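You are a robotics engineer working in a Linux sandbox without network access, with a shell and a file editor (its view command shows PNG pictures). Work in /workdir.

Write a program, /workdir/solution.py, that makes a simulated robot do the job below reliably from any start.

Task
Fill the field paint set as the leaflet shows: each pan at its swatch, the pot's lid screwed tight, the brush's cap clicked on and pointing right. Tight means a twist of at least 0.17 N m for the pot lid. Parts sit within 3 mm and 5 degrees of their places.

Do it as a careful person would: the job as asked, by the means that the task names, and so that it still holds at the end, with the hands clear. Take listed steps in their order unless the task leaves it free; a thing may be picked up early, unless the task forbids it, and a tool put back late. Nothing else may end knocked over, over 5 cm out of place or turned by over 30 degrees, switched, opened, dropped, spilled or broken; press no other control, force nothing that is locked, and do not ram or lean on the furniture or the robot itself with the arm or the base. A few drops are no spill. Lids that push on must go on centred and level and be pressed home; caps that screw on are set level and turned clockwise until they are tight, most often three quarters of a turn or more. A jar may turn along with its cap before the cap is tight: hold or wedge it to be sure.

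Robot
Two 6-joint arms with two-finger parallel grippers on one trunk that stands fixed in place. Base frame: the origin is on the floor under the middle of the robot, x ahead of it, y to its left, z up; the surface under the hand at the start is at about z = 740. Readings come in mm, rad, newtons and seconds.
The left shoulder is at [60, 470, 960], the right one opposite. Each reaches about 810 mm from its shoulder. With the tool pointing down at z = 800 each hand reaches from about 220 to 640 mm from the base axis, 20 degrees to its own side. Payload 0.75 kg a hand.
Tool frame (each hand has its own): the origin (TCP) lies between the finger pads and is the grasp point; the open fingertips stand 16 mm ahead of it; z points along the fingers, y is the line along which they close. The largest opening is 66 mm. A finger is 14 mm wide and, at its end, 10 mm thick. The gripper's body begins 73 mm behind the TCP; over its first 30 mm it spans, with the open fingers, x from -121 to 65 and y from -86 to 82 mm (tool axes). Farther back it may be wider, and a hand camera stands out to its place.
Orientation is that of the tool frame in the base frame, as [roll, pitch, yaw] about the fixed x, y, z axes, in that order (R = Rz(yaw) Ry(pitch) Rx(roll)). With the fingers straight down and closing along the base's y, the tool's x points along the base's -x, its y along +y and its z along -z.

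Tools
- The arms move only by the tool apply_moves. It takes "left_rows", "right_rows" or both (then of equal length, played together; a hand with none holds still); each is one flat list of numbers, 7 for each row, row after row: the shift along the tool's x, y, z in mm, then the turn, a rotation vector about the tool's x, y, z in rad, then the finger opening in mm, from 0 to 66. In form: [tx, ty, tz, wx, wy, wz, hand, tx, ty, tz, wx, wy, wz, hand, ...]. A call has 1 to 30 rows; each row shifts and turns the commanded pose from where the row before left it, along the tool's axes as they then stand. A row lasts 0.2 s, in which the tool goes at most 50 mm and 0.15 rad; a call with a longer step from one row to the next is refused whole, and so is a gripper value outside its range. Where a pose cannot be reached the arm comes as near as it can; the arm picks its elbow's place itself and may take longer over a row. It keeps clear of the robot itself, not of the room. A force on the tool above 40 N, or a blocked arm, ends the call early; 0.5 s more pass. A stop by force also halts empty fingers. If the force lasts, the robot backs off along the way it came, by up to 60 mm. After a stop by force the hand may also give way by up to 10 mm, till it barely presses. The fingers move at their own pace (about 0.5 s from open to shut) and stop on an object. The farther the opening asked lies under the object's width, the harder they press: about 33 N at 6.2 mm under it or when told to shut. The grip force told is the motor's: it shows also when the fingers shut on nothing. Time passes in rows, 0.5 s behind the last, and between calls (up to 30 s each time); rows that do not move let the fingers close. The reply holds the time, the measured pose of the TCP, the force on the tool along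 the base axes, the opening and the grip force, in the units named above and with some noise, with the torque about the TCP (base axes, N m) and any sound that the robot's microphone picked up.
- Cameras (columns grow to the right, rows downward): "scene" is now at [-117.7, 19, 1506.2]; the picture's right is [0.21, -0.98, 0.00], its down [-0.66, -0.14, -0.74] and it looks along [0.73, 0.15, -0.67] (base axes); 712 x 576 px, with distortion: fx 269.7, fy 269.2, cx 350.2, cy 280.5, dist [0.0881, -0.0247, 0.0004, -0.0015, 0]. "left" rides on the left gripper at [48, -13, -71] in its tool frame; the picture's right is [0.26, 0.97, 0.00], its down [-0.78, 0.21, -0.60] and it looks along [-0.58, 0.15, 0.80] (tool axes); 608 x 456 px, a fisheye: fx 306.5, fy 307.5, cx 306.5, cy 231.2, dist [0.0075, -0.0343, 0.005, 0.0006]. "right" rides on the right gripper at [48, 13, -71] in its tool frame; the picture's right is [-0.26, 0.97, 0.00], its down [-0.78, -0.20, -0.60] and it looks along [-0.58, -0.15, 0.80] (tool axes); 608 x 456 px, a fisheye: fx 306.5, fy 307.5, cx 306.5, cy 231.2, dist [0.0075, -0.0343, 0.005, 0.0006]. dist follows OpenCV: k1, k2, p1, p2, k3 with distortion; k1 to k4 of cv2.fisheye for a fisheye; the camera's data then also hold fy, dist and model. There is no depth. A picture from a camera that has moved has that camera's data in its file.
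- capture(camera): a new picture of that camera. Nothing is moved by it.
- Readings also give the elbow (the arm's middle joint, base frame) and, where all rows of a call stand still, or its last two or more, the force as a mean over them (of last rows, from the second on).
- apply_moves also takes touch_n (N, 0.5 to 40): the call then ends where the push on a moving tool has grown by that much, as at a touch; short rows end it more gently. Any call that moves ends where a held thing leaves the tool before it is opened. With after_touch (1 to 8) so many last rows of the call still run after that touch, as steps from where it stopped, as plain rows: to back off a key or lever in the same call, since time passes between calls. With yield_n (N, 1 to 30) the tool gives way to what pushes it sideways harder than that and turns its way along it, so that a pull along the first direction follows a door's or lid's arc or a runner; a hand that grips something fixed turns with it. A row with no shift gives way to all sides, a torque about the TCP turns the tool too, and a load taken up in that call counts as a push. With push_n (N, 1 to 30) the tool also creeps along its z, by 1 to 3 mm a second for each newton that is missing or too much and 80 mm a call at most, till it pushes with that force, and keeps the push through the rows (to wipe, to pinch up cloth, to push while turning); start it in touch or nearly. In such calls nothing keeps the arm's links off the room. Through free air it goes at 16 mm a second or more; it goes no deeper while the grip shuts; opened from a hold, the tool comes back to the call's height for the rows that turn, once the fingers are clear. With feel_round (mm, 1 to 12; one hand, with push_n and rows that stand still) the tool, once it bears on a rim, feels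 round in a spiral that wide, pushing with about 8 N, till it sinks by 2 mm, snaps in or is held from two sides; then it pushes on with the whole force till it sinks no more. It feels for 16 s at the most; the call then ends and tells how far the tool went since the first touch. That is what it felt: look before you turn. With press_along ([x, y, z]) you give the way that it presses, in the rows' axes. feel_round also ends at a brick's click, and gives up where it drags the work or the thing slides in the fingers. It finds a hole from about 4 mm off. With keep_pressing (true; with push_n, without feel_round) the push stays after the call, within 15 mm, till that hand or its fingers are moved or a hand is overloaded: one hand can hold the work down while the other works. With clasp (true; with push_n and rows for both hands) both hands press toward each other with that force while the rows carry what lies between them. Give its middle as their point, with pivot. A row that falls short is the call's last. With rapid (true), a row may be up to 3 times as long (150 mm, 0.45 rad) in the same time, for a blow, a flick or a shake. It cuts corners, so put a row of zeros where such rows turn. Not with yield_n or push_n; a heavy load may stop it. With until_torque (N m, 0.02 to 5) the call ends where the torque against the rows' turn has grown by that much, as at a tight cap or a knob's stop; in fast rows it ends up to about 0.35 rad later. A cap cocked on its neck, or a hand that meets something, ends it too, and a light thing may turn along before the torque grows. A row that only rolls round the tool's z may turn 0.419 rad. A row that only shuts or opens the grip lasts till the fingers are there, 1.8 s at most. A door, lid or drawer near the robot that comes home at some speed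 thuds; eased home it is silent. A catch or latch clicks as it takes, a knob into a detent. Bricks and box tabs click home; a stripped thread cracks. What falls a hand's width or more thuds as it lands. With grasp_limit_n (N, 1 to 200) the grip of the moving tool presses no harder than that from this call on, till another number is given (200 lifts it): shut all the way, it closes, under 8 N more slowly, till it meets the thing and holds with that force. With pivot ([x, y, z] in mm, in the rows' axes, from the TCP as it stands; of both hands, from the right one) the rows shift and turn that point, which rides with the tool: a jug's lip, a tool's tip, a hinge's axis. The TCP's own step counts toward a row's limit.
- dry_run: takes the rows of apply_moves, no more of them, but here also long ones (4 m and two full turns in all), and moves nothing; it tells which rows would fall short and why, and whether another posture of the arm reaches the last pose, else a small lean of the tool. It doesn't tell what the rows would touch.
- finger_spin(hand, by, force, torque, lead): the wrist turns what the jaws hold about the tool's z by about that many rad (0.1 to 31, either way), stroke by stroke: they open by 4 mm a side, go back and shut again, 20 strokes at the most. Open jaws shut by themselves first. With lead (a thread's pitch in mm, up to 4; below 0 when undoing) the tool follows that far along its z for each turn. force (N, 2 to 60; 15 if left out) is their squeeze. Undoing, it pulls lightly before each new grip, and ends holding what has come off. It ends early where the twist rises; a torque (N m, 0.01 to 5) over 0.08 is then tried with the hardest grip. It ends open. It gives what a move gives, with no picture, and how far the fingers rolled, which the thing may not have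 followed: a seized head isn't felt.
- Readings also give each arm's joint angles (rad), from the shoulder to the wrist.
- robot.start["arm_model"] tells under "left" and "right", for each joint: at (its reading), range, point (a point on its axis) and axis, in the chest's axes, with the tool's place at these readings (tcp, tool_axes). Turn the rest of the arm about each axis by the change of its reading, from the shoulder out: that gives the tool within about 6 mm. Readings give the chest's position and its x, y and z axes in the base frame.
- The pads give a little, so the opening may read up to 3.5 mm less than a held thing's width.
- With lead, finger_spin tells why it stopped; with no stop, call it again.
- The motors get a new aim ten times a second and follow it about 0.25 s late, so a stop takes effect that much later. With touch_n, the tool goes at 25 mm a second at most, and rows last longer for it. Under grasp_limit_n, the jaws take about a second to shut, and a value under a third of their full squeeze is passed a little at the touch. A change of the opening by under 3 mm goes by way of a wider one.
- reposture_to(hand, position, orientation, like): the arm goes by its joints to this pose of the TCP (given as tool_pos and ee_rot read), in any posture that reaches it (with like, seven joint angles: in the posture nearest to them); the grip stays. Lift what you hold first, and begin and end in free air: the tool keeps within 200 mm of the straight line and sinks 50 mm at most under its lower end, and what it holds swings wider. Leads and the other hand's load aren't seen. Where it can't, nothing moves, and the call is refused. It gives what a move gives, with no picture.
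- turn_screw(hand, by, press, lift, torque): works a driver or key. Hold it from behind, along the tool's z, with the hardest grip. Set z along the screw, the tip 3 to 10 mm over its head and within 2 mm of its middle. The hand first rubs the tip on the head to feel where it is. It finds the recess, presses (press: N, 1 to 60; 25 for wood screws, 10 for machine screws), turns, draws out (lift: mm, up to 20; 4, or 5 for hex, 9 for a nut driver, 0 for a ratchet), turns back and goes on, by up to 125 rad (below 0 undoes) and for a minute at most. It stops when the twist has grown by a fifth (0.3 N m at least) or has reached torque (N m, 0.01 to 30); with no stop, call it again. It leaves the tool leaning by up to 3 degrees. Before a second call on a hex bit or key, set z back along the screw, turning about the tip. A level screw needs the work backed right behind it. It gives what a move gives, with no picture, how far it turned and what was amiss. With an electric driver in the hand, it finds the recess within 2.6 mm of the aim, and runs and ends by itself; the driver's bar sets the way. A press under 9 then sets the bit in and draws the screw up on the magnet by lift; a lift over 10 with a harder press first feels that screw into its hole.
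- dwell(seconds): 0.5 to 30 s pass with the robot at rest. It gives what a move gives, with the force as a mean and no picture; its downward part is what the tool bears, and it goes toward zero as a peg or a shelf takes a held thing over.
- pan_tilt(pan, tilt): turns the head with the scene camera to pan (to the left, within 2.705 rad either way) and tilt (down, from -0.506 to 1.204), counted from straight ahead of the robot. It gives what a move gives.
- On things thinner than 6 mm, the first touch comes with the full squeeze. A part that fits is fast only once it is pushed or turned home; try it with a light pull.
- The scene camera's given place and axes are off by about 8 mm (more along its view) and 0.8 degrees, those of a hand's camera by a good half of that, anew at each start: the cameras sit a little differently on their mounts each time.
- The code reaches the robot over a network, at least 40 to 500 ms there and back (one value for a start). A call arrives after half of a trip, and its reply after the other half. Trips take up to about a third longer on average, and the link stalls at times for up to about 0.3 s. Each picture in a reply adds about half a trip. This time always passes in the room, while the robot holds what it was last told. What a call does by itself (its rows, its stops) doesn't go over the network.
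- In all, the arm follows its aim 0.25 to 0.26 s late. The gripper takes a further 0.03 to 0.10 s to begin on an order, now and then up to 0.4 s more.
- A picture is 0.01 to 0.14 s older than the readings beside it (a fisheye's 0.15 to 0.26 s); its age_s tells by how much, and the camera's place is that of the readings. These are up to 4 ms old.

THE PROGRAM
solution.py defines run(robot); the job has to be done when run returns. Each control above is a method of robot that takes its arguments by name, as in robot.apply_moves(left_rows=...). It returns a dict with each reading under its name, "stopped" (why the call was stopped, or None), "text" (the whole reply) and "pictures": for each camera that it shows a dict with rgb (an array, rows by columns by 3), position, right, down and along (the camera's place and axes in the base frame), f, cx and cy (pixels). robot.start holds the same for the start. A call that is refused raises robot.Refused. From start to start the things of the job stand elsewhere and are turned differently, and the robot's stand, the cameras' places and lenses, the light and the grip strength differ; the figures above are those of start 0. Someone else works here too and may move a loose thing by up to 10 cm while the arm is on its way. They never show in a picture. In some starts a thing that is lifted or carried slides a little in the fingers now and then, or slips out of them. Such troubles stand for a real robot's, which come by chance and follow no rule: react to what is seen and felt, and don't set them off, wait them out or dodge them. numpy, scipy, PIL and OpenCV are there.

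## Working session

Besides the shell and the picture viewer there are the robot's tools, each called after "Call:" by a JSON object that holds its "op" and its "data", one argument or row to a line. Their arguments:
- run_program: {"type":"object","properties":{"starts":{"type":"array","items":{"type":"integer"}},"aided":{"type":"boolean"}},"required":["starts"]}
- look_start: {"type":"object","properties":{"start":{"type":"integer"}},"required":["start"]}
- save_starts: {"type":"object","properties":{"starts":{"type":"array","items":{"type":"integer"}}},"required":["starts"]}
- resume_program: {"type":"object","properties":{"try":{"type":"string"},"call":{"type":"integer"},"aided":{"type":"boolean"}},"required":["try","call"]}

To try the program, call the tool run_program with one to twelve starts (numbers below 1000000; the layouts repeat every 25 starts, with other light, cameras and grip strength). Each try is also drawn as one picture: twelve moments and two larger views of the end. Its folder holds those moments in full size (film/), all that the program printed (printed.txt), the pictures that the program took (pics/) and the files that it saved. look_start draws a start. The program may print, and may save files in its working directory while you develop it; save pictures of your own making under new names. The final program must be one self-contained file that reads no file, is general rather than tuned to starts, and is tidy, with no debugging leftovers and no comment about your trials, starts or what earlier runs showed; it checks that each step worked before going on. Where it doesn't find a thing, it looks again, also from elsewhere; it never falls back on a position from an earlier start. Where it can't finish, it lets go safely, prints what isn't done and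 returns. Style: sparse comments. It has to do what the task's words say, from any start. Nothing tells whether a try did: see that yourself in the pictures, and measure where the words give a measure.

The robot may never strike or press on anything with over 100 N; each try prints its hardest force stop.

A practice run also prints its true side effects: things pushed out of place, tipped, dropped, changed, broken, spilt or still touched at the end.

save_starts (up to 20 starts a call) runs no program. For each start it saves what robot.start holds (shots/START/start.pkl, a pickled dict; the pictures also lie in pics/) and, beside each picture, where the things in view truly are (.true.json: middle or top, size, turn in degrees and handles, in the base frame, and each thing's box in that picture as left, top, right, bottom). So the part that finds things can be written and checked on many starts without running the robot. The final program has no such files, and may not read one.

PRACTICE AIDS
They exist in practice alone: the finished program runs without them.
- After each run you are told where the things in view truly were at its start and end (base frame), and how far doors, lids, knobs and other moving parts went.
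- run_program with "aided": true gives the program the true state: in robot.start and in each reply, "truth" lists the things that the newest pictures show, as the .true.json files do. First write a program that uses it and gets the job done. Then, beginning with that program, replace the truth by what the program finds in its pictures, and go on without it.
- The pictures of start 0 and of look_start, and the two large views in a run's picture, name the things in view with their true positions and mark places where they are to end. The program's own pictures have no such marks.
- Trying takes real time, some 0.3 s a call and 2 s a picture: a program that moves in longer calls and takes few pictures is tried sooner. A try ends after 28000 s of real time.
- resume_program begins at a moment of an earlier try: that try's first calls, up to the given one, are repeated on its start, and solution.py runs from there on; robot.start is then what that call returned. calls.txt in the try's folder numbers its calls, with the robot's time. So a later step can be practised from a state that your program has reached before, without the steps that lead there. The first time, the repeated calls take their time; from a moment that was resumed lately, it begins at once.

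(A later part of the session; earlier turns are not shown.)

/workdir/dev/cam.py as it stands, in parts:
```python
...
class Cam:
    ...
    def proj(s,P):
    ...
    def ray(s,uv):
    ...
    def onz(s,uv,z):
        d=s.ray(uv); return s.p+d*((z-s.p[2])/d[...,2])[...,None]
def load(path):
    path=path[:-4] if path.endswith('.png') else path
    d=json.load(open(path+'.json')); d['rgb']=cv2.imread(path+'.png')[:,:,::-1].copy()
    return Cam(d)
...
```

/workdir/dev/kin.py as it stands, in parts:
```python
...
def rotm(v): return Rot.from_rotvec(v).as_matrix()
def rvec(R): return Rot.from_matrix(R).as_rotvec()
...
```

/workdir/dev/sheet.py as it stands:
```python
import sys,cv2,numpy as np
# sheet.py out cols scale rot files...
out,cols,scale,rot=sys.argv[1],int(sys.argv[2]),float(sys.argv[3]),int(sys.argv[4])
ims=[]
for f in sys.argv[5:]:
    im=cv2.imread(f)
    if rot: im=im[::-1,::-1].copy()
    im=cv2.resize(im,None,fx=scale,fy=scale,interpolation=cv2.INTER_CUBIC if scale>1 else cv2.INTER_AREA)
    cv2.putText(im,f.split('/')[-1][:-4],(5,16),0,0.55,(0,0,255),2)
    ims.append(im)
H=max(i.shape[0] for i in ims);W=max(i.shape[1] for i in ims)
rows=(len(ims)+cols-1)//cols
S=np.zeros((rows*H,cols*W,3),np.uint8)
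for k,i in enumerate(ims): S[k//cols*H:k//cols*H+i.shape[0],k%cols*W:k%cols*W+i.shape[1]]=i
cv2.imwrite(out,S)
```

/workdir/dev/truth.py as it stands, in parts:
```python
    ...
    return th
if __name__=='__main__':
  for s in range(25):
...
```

Call:
{"op": "run_program", "data": {
  "starts": [1],
  "aided": true
}}

```text
start 1: the program ran to its end; ended at 139 s after 111 calls; force stops 0; side effects: none; picture: runs/007_start1/film.png
truly, at the start (base frame, mm): paint set base middle [390.0, -10.0, 760.0], turned -90.0 degrees; yellow full pan middle [585.0, 16.0, 757.0], turned -81.0 degrees; orange full pan middle [520.0, -62.0, 757.0], turned -81.0 degrees; red full pan middle [587.0, 82.0, 757.0], turned -74.0 degrees; pink full pan middle [446.0, -156.0, 757.0], turned 17.0 degrees; purple full pan middle [520.0, -10.0, 757.0], turned -104.0 degrees; blue full pan middle [570.0, -158.0, 757.0], turned -40.0 degrees; teal full pan middle [520.0, 94.0, 757.0], turned -81.0 degrees; green full pan middle [585.0, -36.0, 757.0], turned -86.0 degrees; brown full pan middle [520.0, 42.0, 757.0], turned -86.0 degrees; mixing plate middle [547.0, 215.0, 758.0], turned 85.0 degrees; grey eraser middle [540.0, -267.0, 758.0], turned 165.0 degrees; water pot middle [319.0, -225.0, 771.0], turned 109.0 degrees; pocket brush middle [378.0, 149.0, 765.0], turned -90.0 degrees; pot lid middle [414.0, -255.0, 757.0], turned -45.0 degrees; brush cap middle [372.0, 214.0, 765.0], turned -90.0 degrees
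truly, at the end (base frame, mm): paint set base middle [390.0, -10.0, 760.0], turned -90.0 degrees; yellow full pan middle [585.0, 16.0, 757.0], turned -81.0 degrees; orange full pan middle [520.0, -62.0, 757.0], turned -81.0 degrees; red full pan middle [587.0, 82.0, 757.0], turned -74.0 degrees; pink full pan middle [446.0, -156.0, 757.0], turned 17.0 degrees; purple full pan middle [520.0, -10.0, 757.0], turned -104.0 degrees; blue full pan middle [570.0, -158.0, 757.0], turned -40.0 degrees; teal full pan middle [520.0, 94.0, 757.0], turned -81.0 degrees; green full pan middle [585.0, -36.0, 757.0], turned -86.0 degrees; brown full pan middle [520.0, 42.0, 757.0], turned -86.0 degrees; mixing plate middle [547.0, 215.0, 758.0], turned 85.0 degrees; grey eraser middle [540.0, -267.0, 758.0], turned 165.0 degrees; water pot middle [319.0, -225.0, 771.0], turned 109.0 degrees; pocket brush middle [378.0, 149.0, 765.0], turned -90.0 degrees; pot lid middle [414.0, -255.0, 757.0], turned -45.0 degrees; brush cap middle [372.0, 214.0, 765.0], turned -90.0 degrees
err [ -3.5  -1.9 -16.7] [-1.63  0.88  0.13] F [4.06, 4.68, -1.54] w 66.0 None
 right dt 1.76 pos [421.4 -93.5 790.6] err [ -3.6  -3.5 -14.4] [-1.52  1.11 -0.  ] F [4.08, 3.81, -1.87] w 66.0 None
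 right dt 1.29 pos [426.  -42.8 808.9] err [ 1.  -2.8  3.9] [-0.23 -0.3  -0.01] F [-2.72, -2.62, 1.01] w 66.0 None
 right dt 1.32 pos [371.6 -22.5 808.8] err [ 1.6 -2.5 -1.2] [-0.49 -0.32 -0.18] F [-2.72, -3.23, -0.1] w 66.0 None
 right dt 1.66 pos [329.6  -2.7 800.3] err [-0.4 -2.7 -9.7] [-1.18  0.26  0.15] F [2.3, 3.84, -0.85] w 66.0 None
 right dt 2.13 pos [330.3  13.8 810.6] err [  0.3  -6.2 -19.4] [-2.3   0.57  0.26] F [2.33, 3.91, -1.52] w 66.0 None
 right dt 2.58 pos [379.8 -71.6 810.6] err [-0.2 -1.6  0.6] [-0.49 -0.4   0.32] F [-2.91, -3.61, 0.03] w 66.0 None
 right dt 1.89 pos [359.6 -13.1 832.5] err [-0.4 -3.1  2.5] [-0.09 -0.4   0.02] F [-3.3, -4.36, 0.3] w 66.0 None
 right dt 2.47 pos [359.8 -81.7 866.4] err [ -0.2  -1.7 -13.6] [-1.65  0.85  0.43] F [3.55, 4.57, -0.8] w 66.0 None
 right dt 2.12 pos [ 358.5 -120.8  888.3] err [ -1.5  -0.8 -11.7] [-1.36  0.78  0.43] F [3.47, 4.15, -0.57] w 66.0 None
 right dt 2.33 pos [ 342.6 -225.9  842.5] err [-2.4 -0.9 -7.5] [-0.78  0.92  0.1 ] F [3.4, 2.95, -1.39] w 66.0 None
 right dt 2.60 pos [ 329.3 -200.5  834.4] err [-0.7 -0.5 -5.6] [-0.89  0.61  0.22] F [2.55, 2.7, -1.44] w 66.0 None
 right dt 2.80 pos [ 433.  -254.3  817.7] err [-2.   0.7  2.7] [ 0.38 -0.17  0.38] F [-3.45, -1.83, 0.71] w 66.0 None
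 right dt 1.83 pos [ 537.7 -267.7  807.5] err [-2.3 -0.7  2.5] [-0.08  0.31 -0.19] F [-3.59, -1.31, 0.62] w 66.0 None
 right dt 2.40 pos [ 399.6 -428.6  894.3] err [-0.4  1.4 -5.7] [0.49 0.92 0.26] F [3.37, 0.37, -1.17] w 66.0 None
 right dt 1.39 pos [ 399.4 -428.7  894.4] err [-0.6  1.3 -5.6] [0.49 0.92 0.2 ] F [3.09, 0.72, -1.25] w 66.0 None
 right dt 1.01 pos [ 398.4 -428.9  894.7] err [-1.6  1.1 -5.3] [0.49 1.09 0.2 ] F [1.42, 0.4, -1.65] w 43.9 None
 right dt 1.13 pos [ 398.3 -428.9  894.8] err [-1.7  1.1 -5.2] [0.49 1.09 0.2 ] F [3.12, 0.19, -0.67] w 29.8 None
 right dt 1.10 pos [ 398.2 -429.   894.9] err [-1.8  1.  -5.1] [0.49 0.97 0.2 ] F [2.47, 0.42, -0.39] w 19.1 None
 right dt 1.27 pos [ 398.2 -429.   895.1] err [-1.8  1.  -4.9] [0.49 0.97 0.2 ] F [2.14, 0.63, -0.92] w 11.8 None
 right dt 1.40 pos [ 398.4 -429.1  894.9] err [-1.6  0.9 -5.1] [0.38 0.92 0.2 ] F [2.16, 0.11, -0.95] w 0.3 None
 right dt 1.59 pos [ 300.1 -351.3  994.4] err [ 0.1 -1.3 -5.6] [-0.09  0.97  0.09] F [0.31, 0.27, -1.96] w 66.1 None
```

```bash
cd /workdir; P=runs/007_start1/pics; L=($(ls $P/*_left.png | grep -v 000_)); R=($(ls $P/*_right.png | grep -v 000_)); python3 dev/sheet.py dev/img/a.png 3 1 1 ${L[1]} ${L[5]} ${L[7]} ${L[10]} ${L[12]} ${L[16]} ${L[17]} ${L[18]} ${L[19]};  python3 dev/sheet.py dev/img/b.png 3 1 1 ${R[16]} ${R[17]} ${R[18]} ${R[19]} ${R[13]} ${R[20]} ${R[22]} ${R[24]} ${R[25]}
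```

```text
(no output)
```

View /workdir/dev/img/a.png

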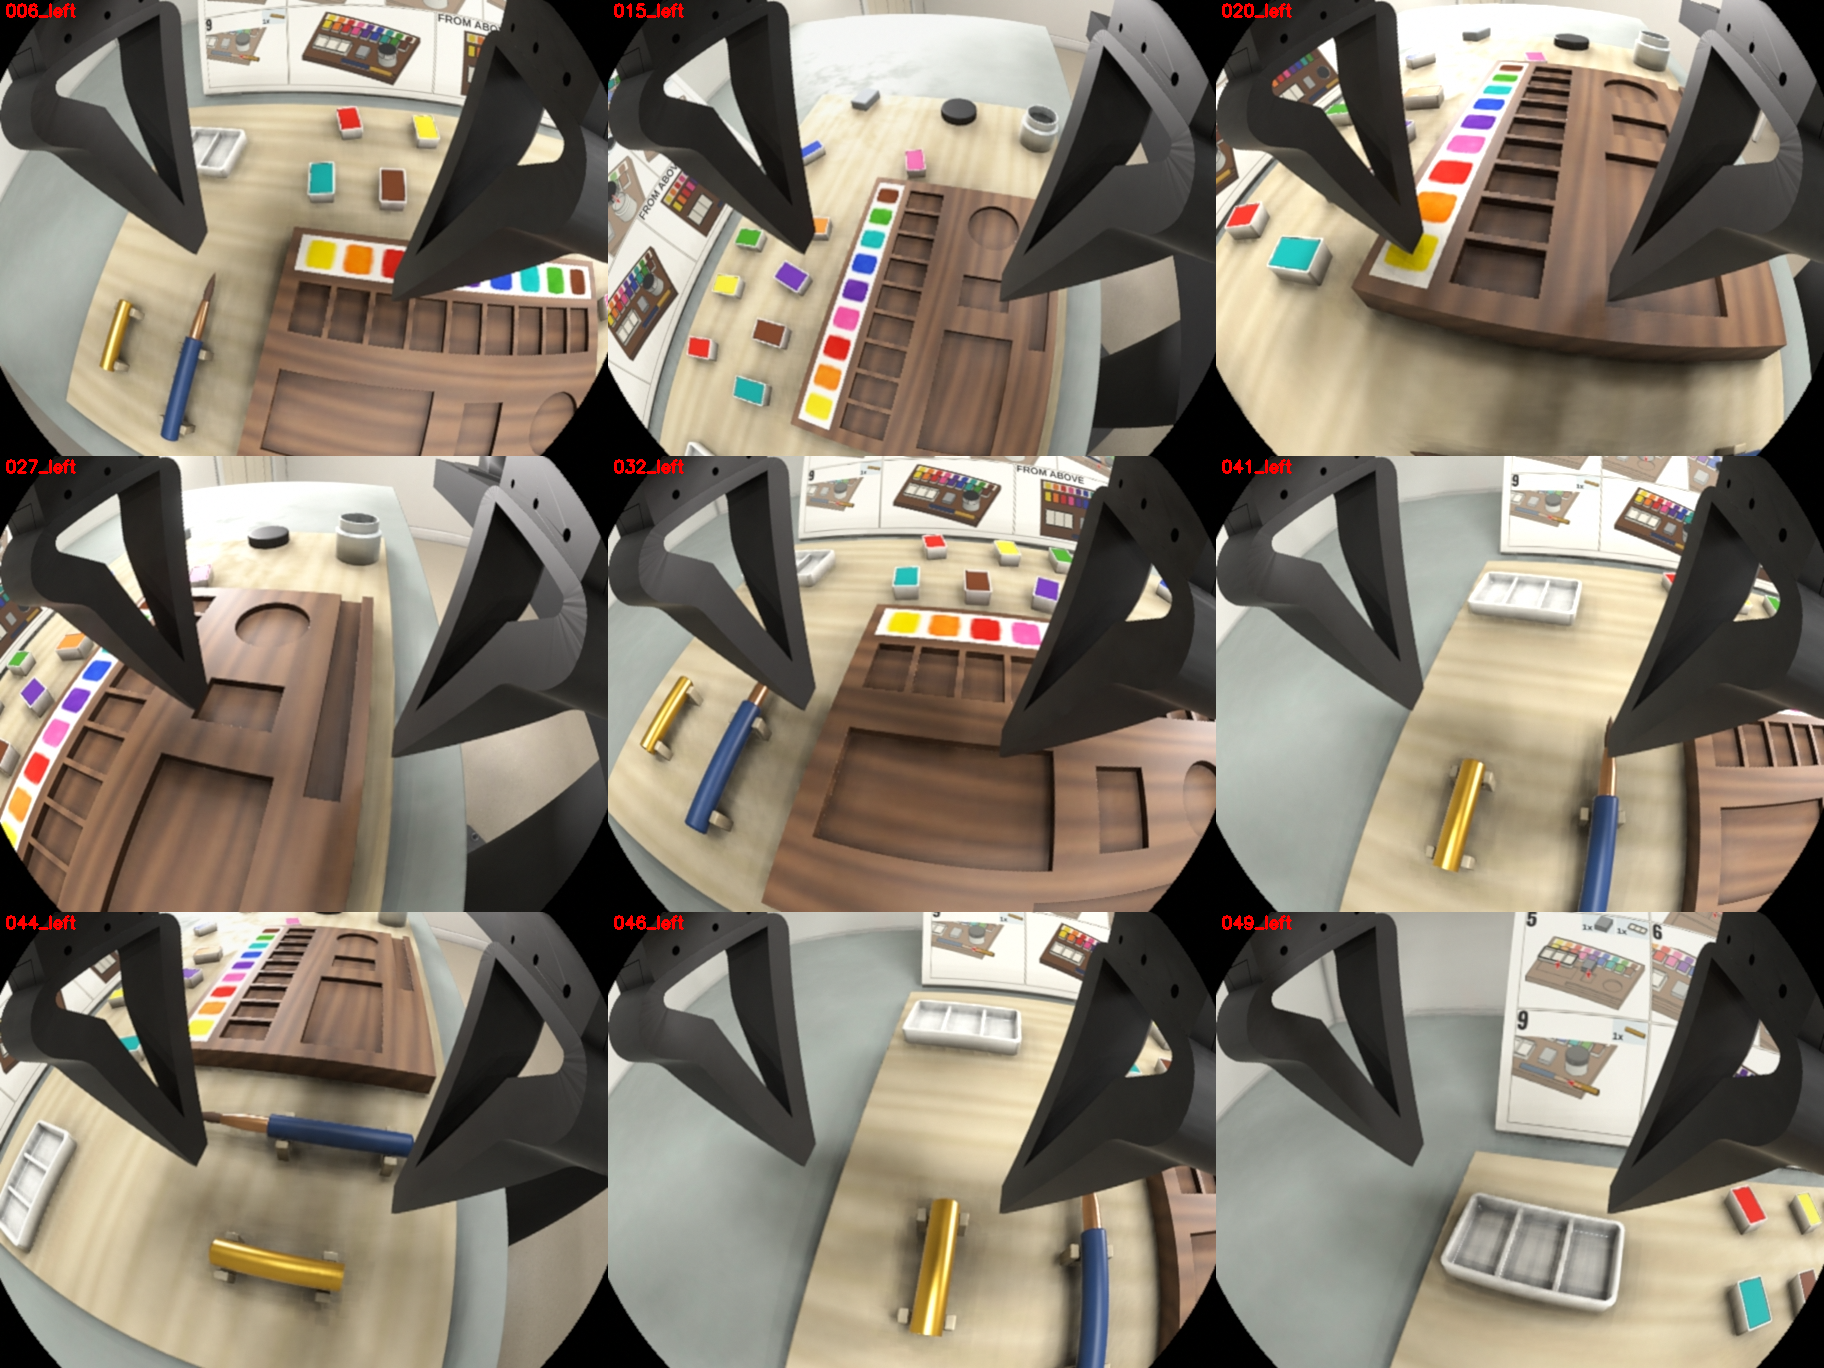

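View /workdir/dev/img/b.png

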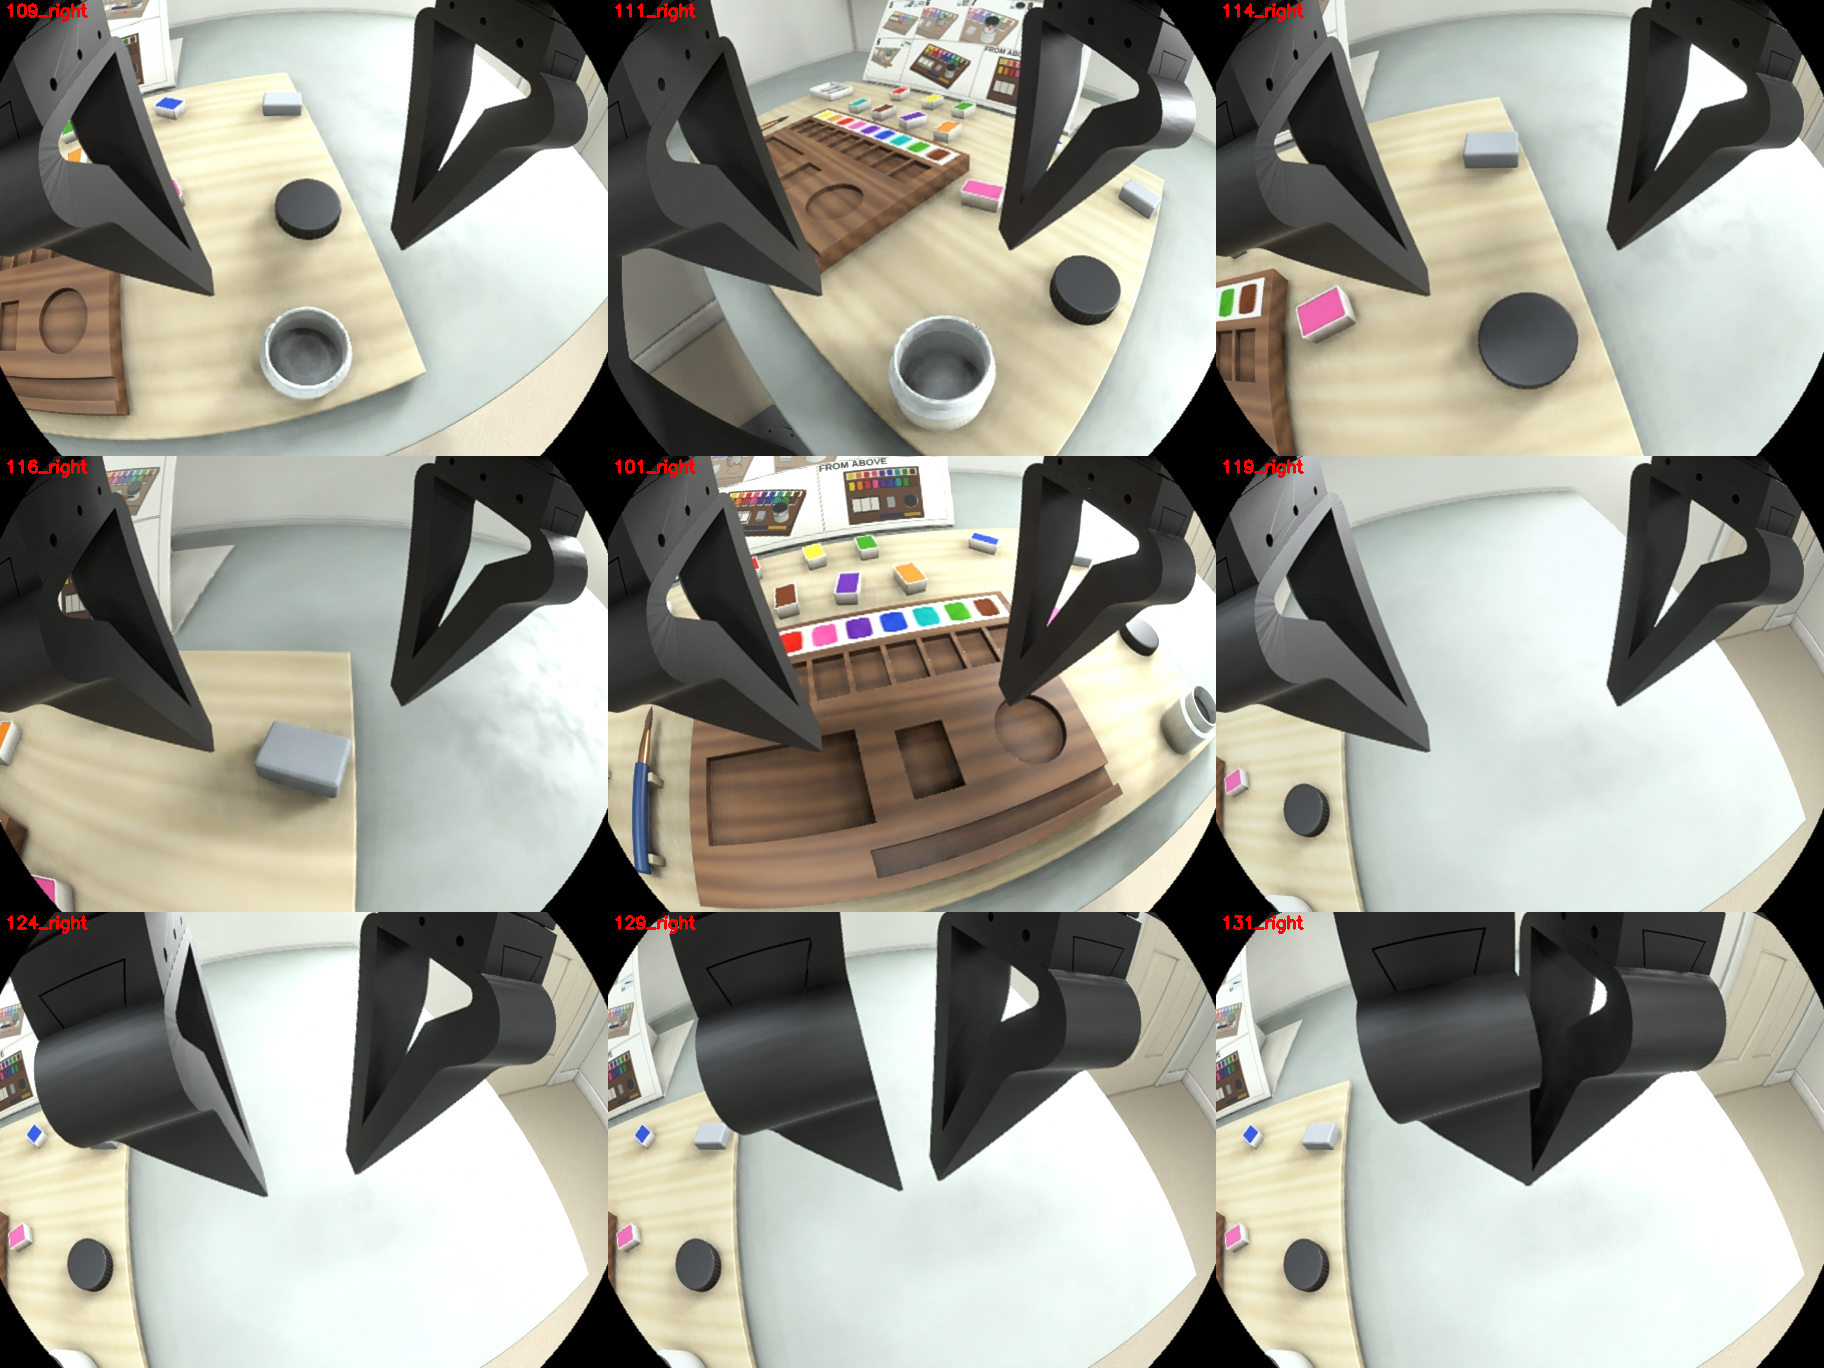

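```bash
cd /workdir; cat > dev/rect0.py <<'E'
import sys,pickle; sys.path.insert(0,'/workdir/dev')
from cam import *
from kin import *
am,log=pickle.load(open('/workdir/runs/007_start1/log.pkl','rb'))
def base2w(P,c=(390,-10,769),yaw=-90):
    return np.asarray(P,float)@Rot.from_euler('z',yaw,degrees=True).as_matrix().T+c
def rectify(c,s=3,ext=(-140,140,-110,110),w=0):
    u=np.arange(ext[0],ext[1],1/s);v=np.arange(ext[3],ext[2],-1/s)
    U,V=np.meshgrid(u,v);uv=c.proj(base2w(np.stack([U,V,U*0+w],-1))).astype(np.float32)
    return cv2.remap(c.rgb[:,:,::-1],uv[...,0],uv[...,1],cv2.INTER_CUBIC)
if __name__=='__main__':
    ims=[]
    for k in (0,4,5,14,27,32):
        im=rectify(Cam(log[k][2]),2)
        cv2.rectangle(im,(54,50),(54+452,50+340),(0,255,0),1);cv2.putText(im,str(k),(5,20),0,0.7,(0,0,255),2);ims.append(im)
    cv2.imwrite('dev/img/a.png',np.vstack([np.hstack(ims[:3]),np.hstack(ims[3:])]))
E
python3 dev/rect0.py
```

```text
(no output)
```

View /workdir/dev/img/a.png

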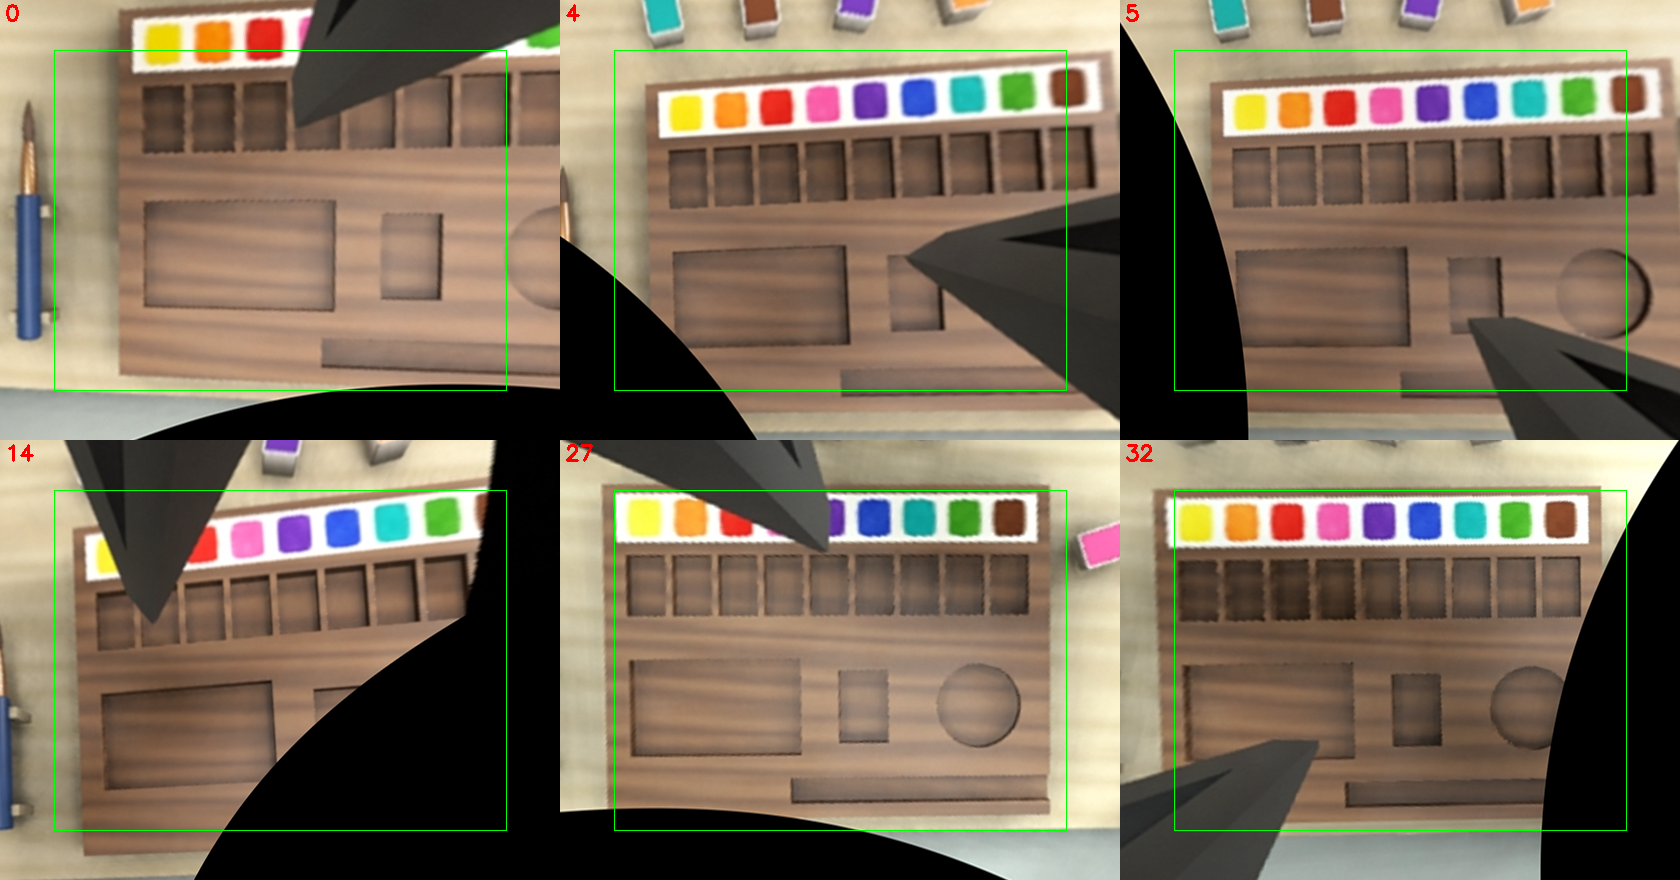

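```bash
cd /workdir; cat > /tmp/t.py <<'E'
import sys,pickle,json; sys.path.insert(0,'/workdir/dev')
import cv2,numpy as np
ims=[]
for s in range(25):
    d=pickle.load(open(f'shots/{s}/start.pkl','rb'))
    im=d['pictures']['right']['rgb'][::-1,::-1,::-1][130:456,0:480]
    im=cv2.resize(im,None,fx=0.75,fy=0.75,interpolation=cv2.INTER_AREA); cv2.putText(im,str(s),(5,20),0,0.7,(0,0,255),2); ims.append(im)
cv2.imwrite('dev/img/a.png',np.vstack([np.hstack(ims[i:i+5]) for i in range(0,25,5)]))
E
python3 /tmp/t.py
```

```text
(no output)
```

View /workdir/dev/img/a.png

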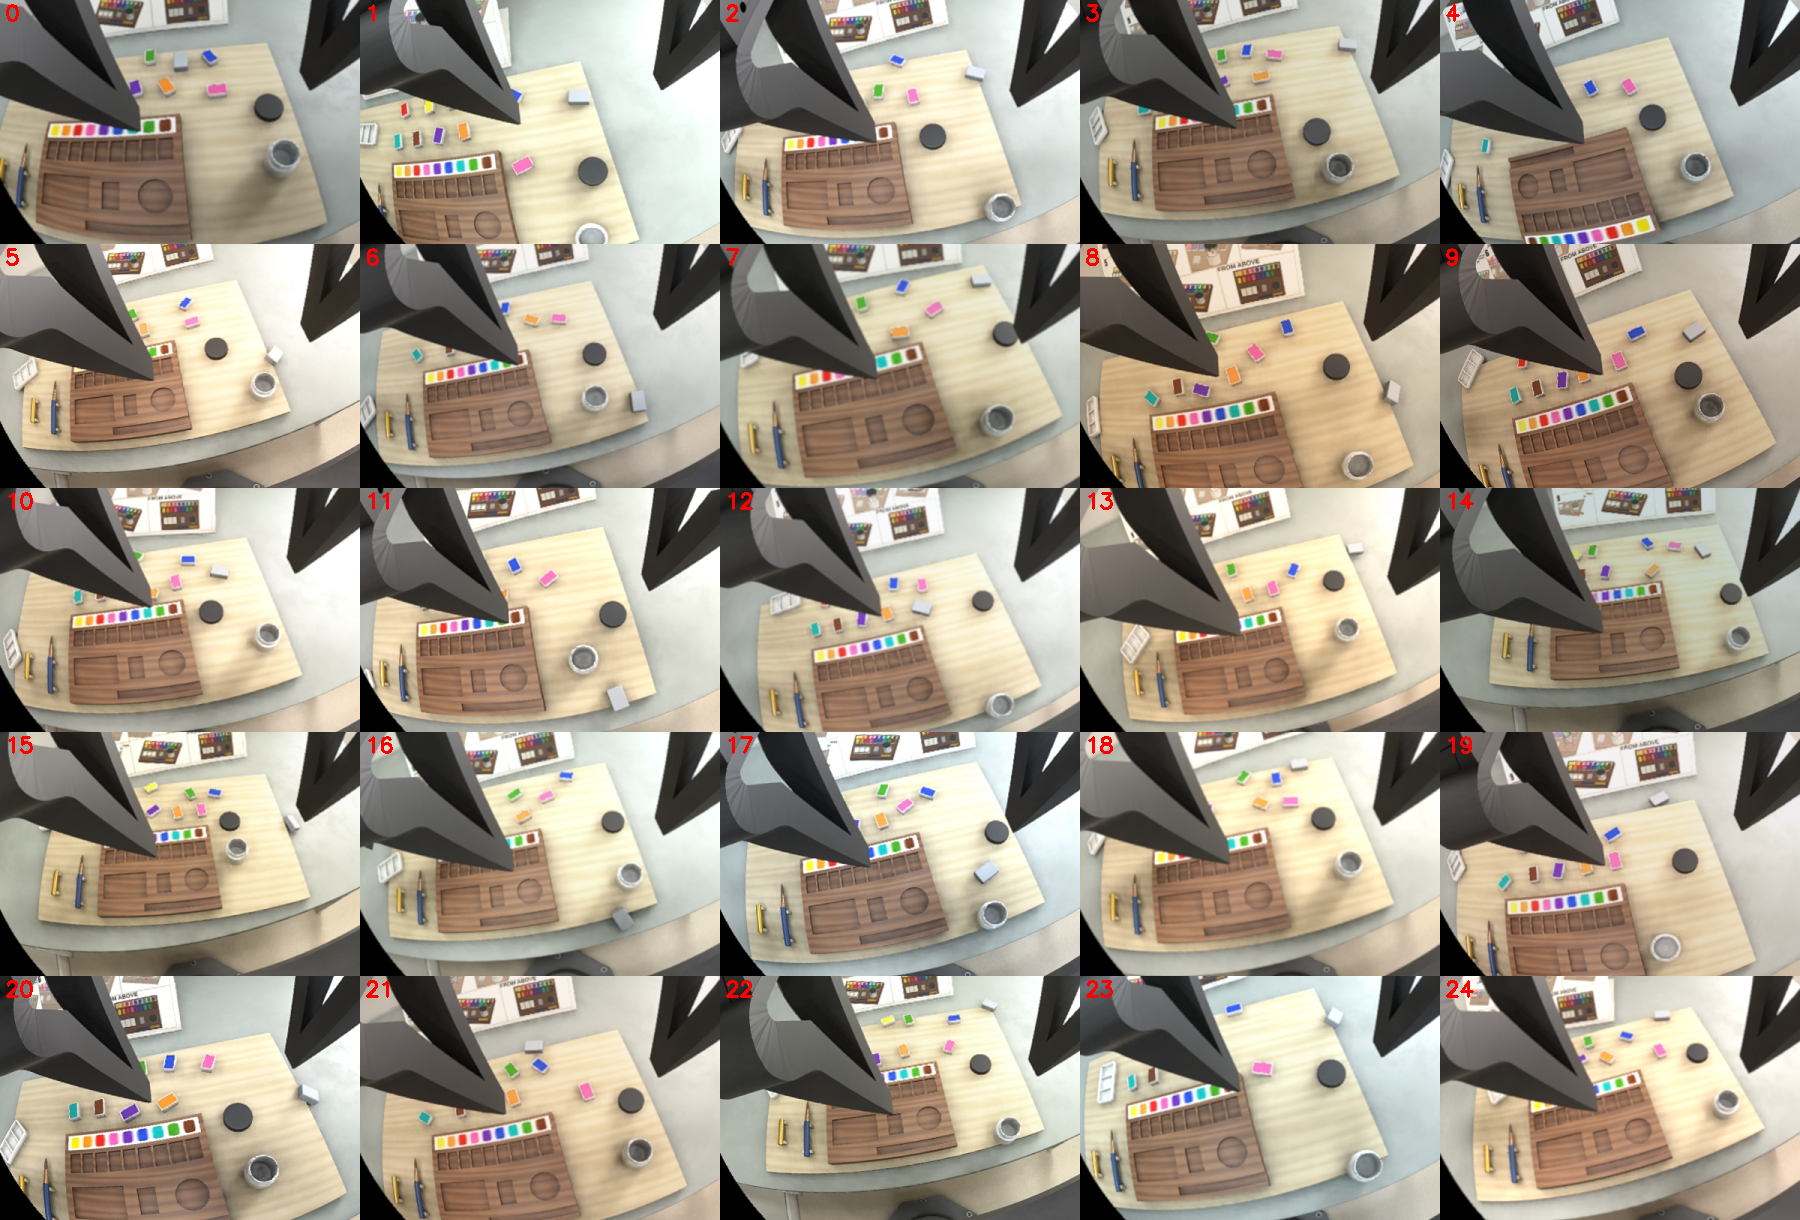

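```bash
cd /workdir; cat > dev/basefit.py <<'E'
import sys,pickle; sys.path.insert(0,'/workdir/dev')
from cam import *
from kin import *
from scipy.optimize import least_squares
from scipy.ndimage import map_coordinates
np.set_printoptions(precision=2,suppress=True,linewidth=170)
HUE=dict(yellow=55,orange=31,red=2,pink=328,purple=268,blue=225,teal=177,green=108)
def blobs(c):
    hsv=cv2.cvtColor(c.rgb.astype(np.float32)/255,cv2.COLOR_RGB2HSV);out=[]
    for i,(n,h) in enumerate(HUE.items()):
        d=np.abs((hsv[...,0]-h+180)%360-180)
        m=(d<(11 if i<3 else 18))&(hsv[...,1]>(0.6 if i in(0,1,2) else 0.35))&(hsv[...,2]>(0.6 if i<4 else 0.3))
        k,lab,st,cen=cv2.connectedComponentsWithStats(m.astype(np.uint8))
        for j in range(1,k):
            if st[j,4]>=20: out.append((i,cen[j],st[j,4]))
    return out
def find(c):
    B=blobs(c);I=np.array([b[0] for b in B]);UV=np.array([b[1] for b in B])
    ok=c.ray(UV)[:,2]<-0.2;I,UV=I[ok],UV[ok];X=c.onz(UV,769)[:,:2];best=None
    for a in range(len(I)):
        for b in range(len(I)):
            if I[b]<=I[a]+1: continue
            st=(X[b]-X[a])/(I[b]-I[a])
            if not 18<np.linalg.norm(st)<29: continue
            d=np.linalg.norm(X-(X[a]+np.outer(I-I[a],st)),axis=1);sc=np.maximum(0,5-d).sum()
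            if best is None or sc>best[0]: best=(sc,d<4,X[a]+(4-I[a])*st,st)
    if best is None: return None
    sc,m,mid,st=best;yaw=np.arctan2(st[1],st[0]);R=rotm([0,0,yaw]);t=np.r_[mid,769]-R@[0,69,0]
    return R,t,I[m],UV[m]
def seg(a,b,n,kind,trim=1.5):
    a,b=np.array(a,float),np.array(b,float);L=np.linalg.norm(b-a);s=np.linspace(trim/L,1-trim/L,n)[:,None]
    return np.c_[a+s*(b-a),np.tile((b-a)/L,(n,1)),np.full(n,kind)]
def rect(cx,cy,w,h,nw,nh,kind,z=0):
    C=[(cx-w/2,cy-h/2,z),(cx+w/2,cy-h/2,z),(cx+w/2,cy+h/2,z),(cx-w/2,cy+h/2,z)]
    return np.vstack([seg(C[i],C[(i+1)%4],(nw,nh)[i%2],kind) for i in range(4)])
def circ(cx,cy,r,n,kind,z=0):
    a=np.arange(n)*2*np.pi/n
    return np.c_[cx+r*np.cos(a),cy+r*np.sin(a),a*0+z,-np.sin(a),np.cos(a),a*0,a*0+kind]
P0=dict(su=0,sv=69,sw=214,sh=26,pitch=23,lv=34,lw=20,lh=31,lu=0,pu=-56,pv=-29,pw=86.5,ph=49.5,eu=19,ev=-29,ew=25,eh=37,cu=77,cv=-29,cr=21.7,g0=-17.7,gv=-71.5,gw=13,wu=0,wv=69)
def model(p):
    E=[rect(p['su'],p['sv'],p['sw'],p['sh'],50,6,0),rect(0,0,226,170,40,30,1)]
    E+=[rect(p['lu']+(i-4)*p['pitch'],p['lv'],p['lw'],p['lh'],5,7,2) for i in range(9)]
    E+=[rect(p['pu'],p['pv'],p['pw'],p['ph'],20,12,2),rect(p['eu'],p['ev'],p['ew'],p['eh'],8,10,2),circ(p['cu'],p['cv'],p['cr'],36,2)]
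    a,b=p['gv']-p['gw']/2,p['gv']+p['gw']/2
    E+=[seg((p['g0'],a,0),(113,a,0),26,2),seg((113,b,0),(p['g0'],b,0),26,2),seg((p['g0'],b,0),(p['g0'],a,0),5,2)]
    return np.vstack(E)
def measure(c,E,R,t,rng):
    g=c.gray;P=E[:,:3]@R.T+t;T=E[:,3:6]@R.T;N=np.cross(T,R[:,2])
    uv=c.proj(P);d=c.proj(P+T*0.5)-uv;d/=np.linalg.norm(d,axis=1)[:,None]
    n=np.c_[-d[:,1],d[:,0]];n*=np.sign(((c.proj(P+N*0.5)-uv)*n).sum(1))[:,None]
    s=np.arange(-rng-1,rng+1.01,0.5)
    pr=np.mean([map_coordinates(g,[uv[:,1,None]+n[:,1,None]*s+d[:,1,None]*k,uv[:,0,None]+n[:,0,None]*s+d[:,0,None]*k],order=1,mode='nearest') for k in(-2,-1,0,1,2)],0)
    gr=(pr[:,3:]-pr[:,:-3])*np.where(E[:,6]==0,-1,1)[:,None];sm=(s[3:]+s[:-3])/2
    k=np.clip(gr.argmax(1),1,len(sm)-2);i=np.arange(len(k));a,b,cc=gr[i,k-1],gr[i,k],gr[i,k+1]
    off=sm[k]+0.5*np.clip(0.5*(a-cc)/np.minimum(a-2*b+cc,-1e-9),-1,1)
    vis=(uv[:,0]>4)&(uv[:,0]<603)&(uv[:,1]>4)&(uv[:,1]<451)
    vis&=map_coordinates(c.free,[uv[:,1],uv[:,0]],order=0)>0
    vis&=(E[:,6]!=1)|(((c.p-P)*N).sum(1)<0)
    ok=vis&(gr.argmax(1)==k)&(b>np.where(E[:,6]==2,5,12))
    return uv+n*off[:,None],n,ok,b
def prep(c):
    c.gray=c.rgb.astype(np.float32).mean(2);f=c.rgb.astype(np.float32)
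    dark=((f.max(2)-f.min(2))<0.16*f.max(2)+3)&(f.max(2)<130)
    dark=cv2.morphologyEx(dark.astype(np.uint8),cv2.MORPH_OPEN,np.ones((5,5)))
    c.free=1-cv2.dilate(dark,np.ones((11,11)))
def fit(c,p):
    f=find(c)
    if f is None or len(f[2])<3: return None
    R,t,I,UV=f;S=np.c_[(I-4)*23.,I*0+69,I*0]
    def pose(x): return rotm(x[3:6])@R,t+x[:3]
    x=least_squares(lambda x:np.r_[(c.proj(S@pose(x)[0].T+pose(x)[1])-UV).ravel(),x[:3]/20,x[3:]/0.06],np.zeros(6),loss='soft_l1').x
    R,t=pose(x);E=model(p)
    for rng,mx in((7,0),(9,1),(5,1),(3,2),(2,2),(2,2)):
        q,n,ok,b=measure(c,E,R,t,rng);ok&=E[:,6]<=mx
        x=least_squares(lambda x:np.r_[((c.proj(E[ok,:3]@pose(x)[0].T+pose(x)[1])-q[ok])*n[ok]).sum(1),x[:3]/20,x[3:]/0.06],np.zeros(6),loss='cauchy',f_scale=0.3+rng/10,x_scale=[1,1,1,.01,.01,.01]).x
        R,t=pose(x)
    q,n,ok,b=measure(c,E,R,t,2);res=((c.proj(E[:,:3]@R.T+t)-q)*n).sum(1)
    return R,t,q,n,ok,res
if __name__=='__main__':
    am,log=pickle.load(open('/workdir/runs/007_start1/log.pkl','rb'))
    ks=list(range(16))+list(range(27,43));cs={k:Cam(log[k][2]) for k in ks};p=dict(P0)
    for c in cs.values(): prep(c)
    for it in range(2):
        F={k:fit(cs[k],p) for k in ks};F={k:f for k,f in F.items() if f}
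        for k,f in F.items():
            if it: print(k,f[4].sum(),'med res %.2f'%np.median(np.abs(f[5][f[4]])),f[1],np.degrees(rvec(f[0]@rotm([0,0,np.pi/2]))))
        F={k:f for k,f in F.items() if np.median(np.abs(f[5][f[4]]))<0.4 and f[4].sum()>200}
        names=[n for n in p if n not in('wu','wv')]
        def res(x):
            E=model(dict(zip(names,x[:len(names)])));o=[];b=x[len(names):len(names)+2]
            for i,(k,(R,t,q,n,ok,_)) in enumerate(F.items()):
                y=x[len(names)+2+6*i:][:6]
                o.append(((cs[k].proj(E[ok,:3]@(rotm(y[3:]/100)@R).T+t+y[:3])-q[ok])*n[ok]).sum(1)+np.where(E[ok,6]==0,b[0],-b[1]))
            return np.concatenate(o)
        r=least_squares(res,np.r_[[p[n] for n in names],0,0,np.zeros(6*len(F))],loss='cauchy',f_scale=0.4,max_nfev=12)
        p.update(zip(names,r.x));print(len(F),{n:round(float(v),2) for n,v in p.items()},r.x[len(names):len(names)+2])
    pickle.dump((p,F),open('dev/basefit.pkl','wb'))
E
time python3 dev/basefit.py
```

```text
23 {'su': 0.03, 'sv': 68.37, 'sw': 213.38, 'sh': 24.8, 'pitch': 23.04, 'lv': 33.9, 'lw': 19.57, 'lh': 30.68, 'lu': 0.06, 'pu': -57.01, 'pv': -28.25, 'pw': 86.96, 'ph': 49.26, 'eu': 18.48, 'ev': -28.23, 'ew': 25.12, 'eh': 37.04, 'cu': 76.14, 'cv': -28.21, 'cr': 21.52, 'g0': -17.71, 'gv': -71.18, 'gw': 13.1, 'wu': 0.0, 'wv': 69.0} [-0.01 -0.16]
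0 308 med res 0.36 [402.9  -45.04 796.27] [-4.51 -1.55  0.92]
1 387 med res 0.18 [387.99 -23.88 781.12] [-5.59  1.36  2.2 ]
2 360 med res 0.16 [386.71 -20.1  775.94] [-4.96  2.22  2.67]
3 193 med res 0.24 [393.73 -20.07 770.03] [-3.31  0.19  4.48]
4 520 med res 0.15 [381.52 -26.41 772.5 ] [-4.74  2.86  1.63]
5 539 med res 0.19 [380.73 -27.72 771.11] [-4.5   2.74  1.17]
6 481 med res 0.17 [390.12 -21.   776.08] [-4.41  1.87  3.2 ]
7 434 med res 0.20 [395.37 -19.08 778.55] [-4.26  1.19  3.76]
8 443 med res 0.17 [394.27 -19.94 778.24] [-4.2   1.57  3.83]
9 224 med res 0.22 [391.28 -15.68 764.06] [-4.91 -1.01  2.81]
10 211 med res 0.27 [391.85 -14.61 760.22] [-3.81 -0.32  3.7 ]
11 231 med res 0.27 [403.12   1.55 746.9 ] [-6.02 -2.21  0.38]
12 281 med res 0.17 [388.22 -15.48 773.86] [-4.57  2.32  3.38]
13 440 med res 0.15 [381.88 -17.95 768.5 ] [-4.53  2.97  2.55]
14 349 med res 0.12 [383.07 -19.58 774.61] [-4.84  2.5   2.97]
15 135 med res 0.14 [383.33 -22.27 778.48] [-5.12  2.23  2.75]
27 568 med res 0.23 [394.43  -3.68 764.05] [ 1.33 -0.68  0.35]
28 444 med res 0.24 [391.54  -8.78 762.97] [ 1.02 -0.45  0.64]
29 413 med res 0.19 [391.91  -8.42 765.59] [ 1.09 -0.65  0.86]
30 77 med res 0.33 [648.52 178.9  801.44] [ -2.63  -6.55 -33.1 ]
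31 562 med res 0.16 [393.9   -1.56 765.27] [ 0.79 -0.45  0.86]
32 560 med res 0.20 [392.65   0.78 764.63] [ 0.76 -0.71  0.78]
33 508 med res 0.16 [391.18  -1.03 765.8 ] [ 0.55 -1.27  0.71]
34 451 med res 0.14 [389.98  -1.91 765.86] [ 0.42 -1.43  0.73]
35 484 med res 0.17 [391.72  -1.64 766.56] [ 0.34 -1.46  0.42]
36 468 med res 0.16 [390.77   0.01 766.81] [ 0.63 -1.17  0.67]
37 337 med res 0.15 [390.21   0.68 767.53] [ 0.79 -1.17  0.76]
38 445 med res 0.11 [391.98  -0.76 767.8 ] [ 0.83 -0.94  0.83]
39 334 med res 0.15 [391.47  -8.1  766.29] [ 1.13 -0.73  0.92]
40 418 med res 0.12 [391.72  -7.   765.32] [ 1.31 -0.63  0.88]
41 397 med res 0.15 [388.91  -8.22 767.15] [ 1.31 -0.73  0.81]
28 {'su': 0.02, 'sv': 68.19, 'sw': 211.83, 'sh': 23.9, 'pitch': 22.98, 'lv': 34.01, 'lw': 19.79, 'lh': 30.83, 'lu': 0.07, 'pu': -57.83, 'pv': -27.93, 'pw': 86.29, 'ph': 49.41, 'eu': 17.09, 'ev': -27.94, 'ew': 25.22, 'eh': 37.23, 'cu': 76.0, 'cv': -27.94, 'cr': 21.63, 'g0': -18.11, 'gv': -70.9, 'gw': 13.37, 'wu': 0.0, 'wv': 69.0} [0.4  0.07]
real	1m30.378s
user	1m23.006s
sys	0m3.191s
```

```bash
cd /workdir; sed -i 's/^P0=dict.*/P0=dict(su=0,sv=68,sw=212,sh=24,pitch=23,lv=34,lw=20,lh=31,lu=0,pu=-58,pv=-28,pw=86.2,ph=49.2,eu=17,ev=-28,ew=25.2,eh=37.2,cu=76,cv=-28,cr=21.6,g0=-18,gv=-71,gw=13.2,wu=0,wv=68)/; s/for it in range(2):/for it in (1,):/' dev/basefit.py; python3 dev/basefit.py | awk 'NR<=16 || /su/' ; cat > /tmp/t.py <<'E'
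import sys; sys.path.insert(0,'/workdir/dev')
from basefit import *
am,log=pickle.load(open('/workdir/runs/007_start1/log.pkl','rb'))
p,F=pickle.load(open('dev/basefit.pkl','rb'))
ims=[]
for k,box in ((34,(200,130,200,150)),(36,(200,180,200,150)),(37,(170,200,200,150)),(37,(290,90,200,150))):
    c=Cam(log[k][2]);R,t=F[k][:2];x0,y0,w,h=box;s=4.5
    im=cv2.resize(np.clip(c.rgb[y0:y0+h,x0:x0+w,::-1]*1.5,0,255).astype(np.uint8),None,fx=s,fy=s,interpolation=cv2.INTER_CUBIC)
    E=model(p)
    for z,col in((0,(0,255,0)),(-5,(255,255,0)),(-7,(0,0,255))):
        for u in c.proj((E[E[:,6]==2,:3]+[0,0,z])@R.T+t): cv2.circle(im,tuple(((u-[x0,y0]+0.5)*s-0.5).round().astype(int).tolist()),1,col,-1)
    ims.append(im[::-1,::-1])
cv2.imwrite('dev/img/a.png',np.vstack([np.hstack(ims[:2]),np.hstack(ims[2:])]))
E
python3 /tmp/t.py
```

```text
0 486 med res 0.17 [401.31 -43.59 801.9 ] [-7.89 -1.18 -0.16]
1 402 med res 0.17 [387.83 -23.76 781.51] [-5.49  1.23  2.22]
2 378 med res 0.22 [386.55 -20.03 776.03] [-4.94  1.99  2.68]
3 182 med res 0.21 [393.44 -18.75 768.47] [-4.15 -1.41  3.62]
4 523 med res 0.19 [381.36 -26.42 772.75] [-4.57  2.58  1.72]
5 540 med res 0.16 [380.61 -27.75 771.41] [-4.34  2.38  1.25]
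6 488 med res 0.26 [390.02 -20.92 776.22] [-4.36  1.7   3.26]
7 431 med res 0.27 [395.3  -18.98 778.68] [-4.23  1.25  3.77]
8 445 med res 0.26 [394.13 -19.63 778.45] [-4.16  1.37  3.87]
9 200 med res 0.27 [400.19 -14.82 745.6 ] [-4.57 -9.04  3.29]
10 212 med res 0.21 [391.8  -14.36 759.99] [-3.84 -0.75  3.68]
11 226 med res 0.31 [402.73   1.07 746.64] [-5.73 -2.82  0.9 ]
12 312 med res 0.22 [388.   -15.42 773.92] [-4.65  2.07  3.37]
13 470 med res 0.17 [381.7  -17.94 768.52] [-4.56  2.83  2.56]
14 364 med res 0.19 [382.92 -19.65 774.49] [-4.81  2.12  3.02]
15 135 med res 0.22 [383.62 -22.51 778.46] [-5.06  1.8   3.09]
27 {'su': 0.01, 'sv': 68.2, 'sw': 211.83, 'sh': 23.88, 'pitch': 22.98, 'lv': 34.04, 'lw': 19.77, 'lh': 30.8, 'lu': 0.07, 'pu': -57.89, 'pv': -27.92, 'pw': 86.19, 'ph': 49.42, 'eu': 17.03, 'ev': -27.91, 'ew': 25.23, 'eh': 37.23, 'cu': 76.0, 'cv': -27.92, 'cr': 21.63, 'g0': -18.06, 'gv': -70.88, 'gw': 13.37, 'wu': 0.0, 'wv': 68.0} [0.4  0.05]
```

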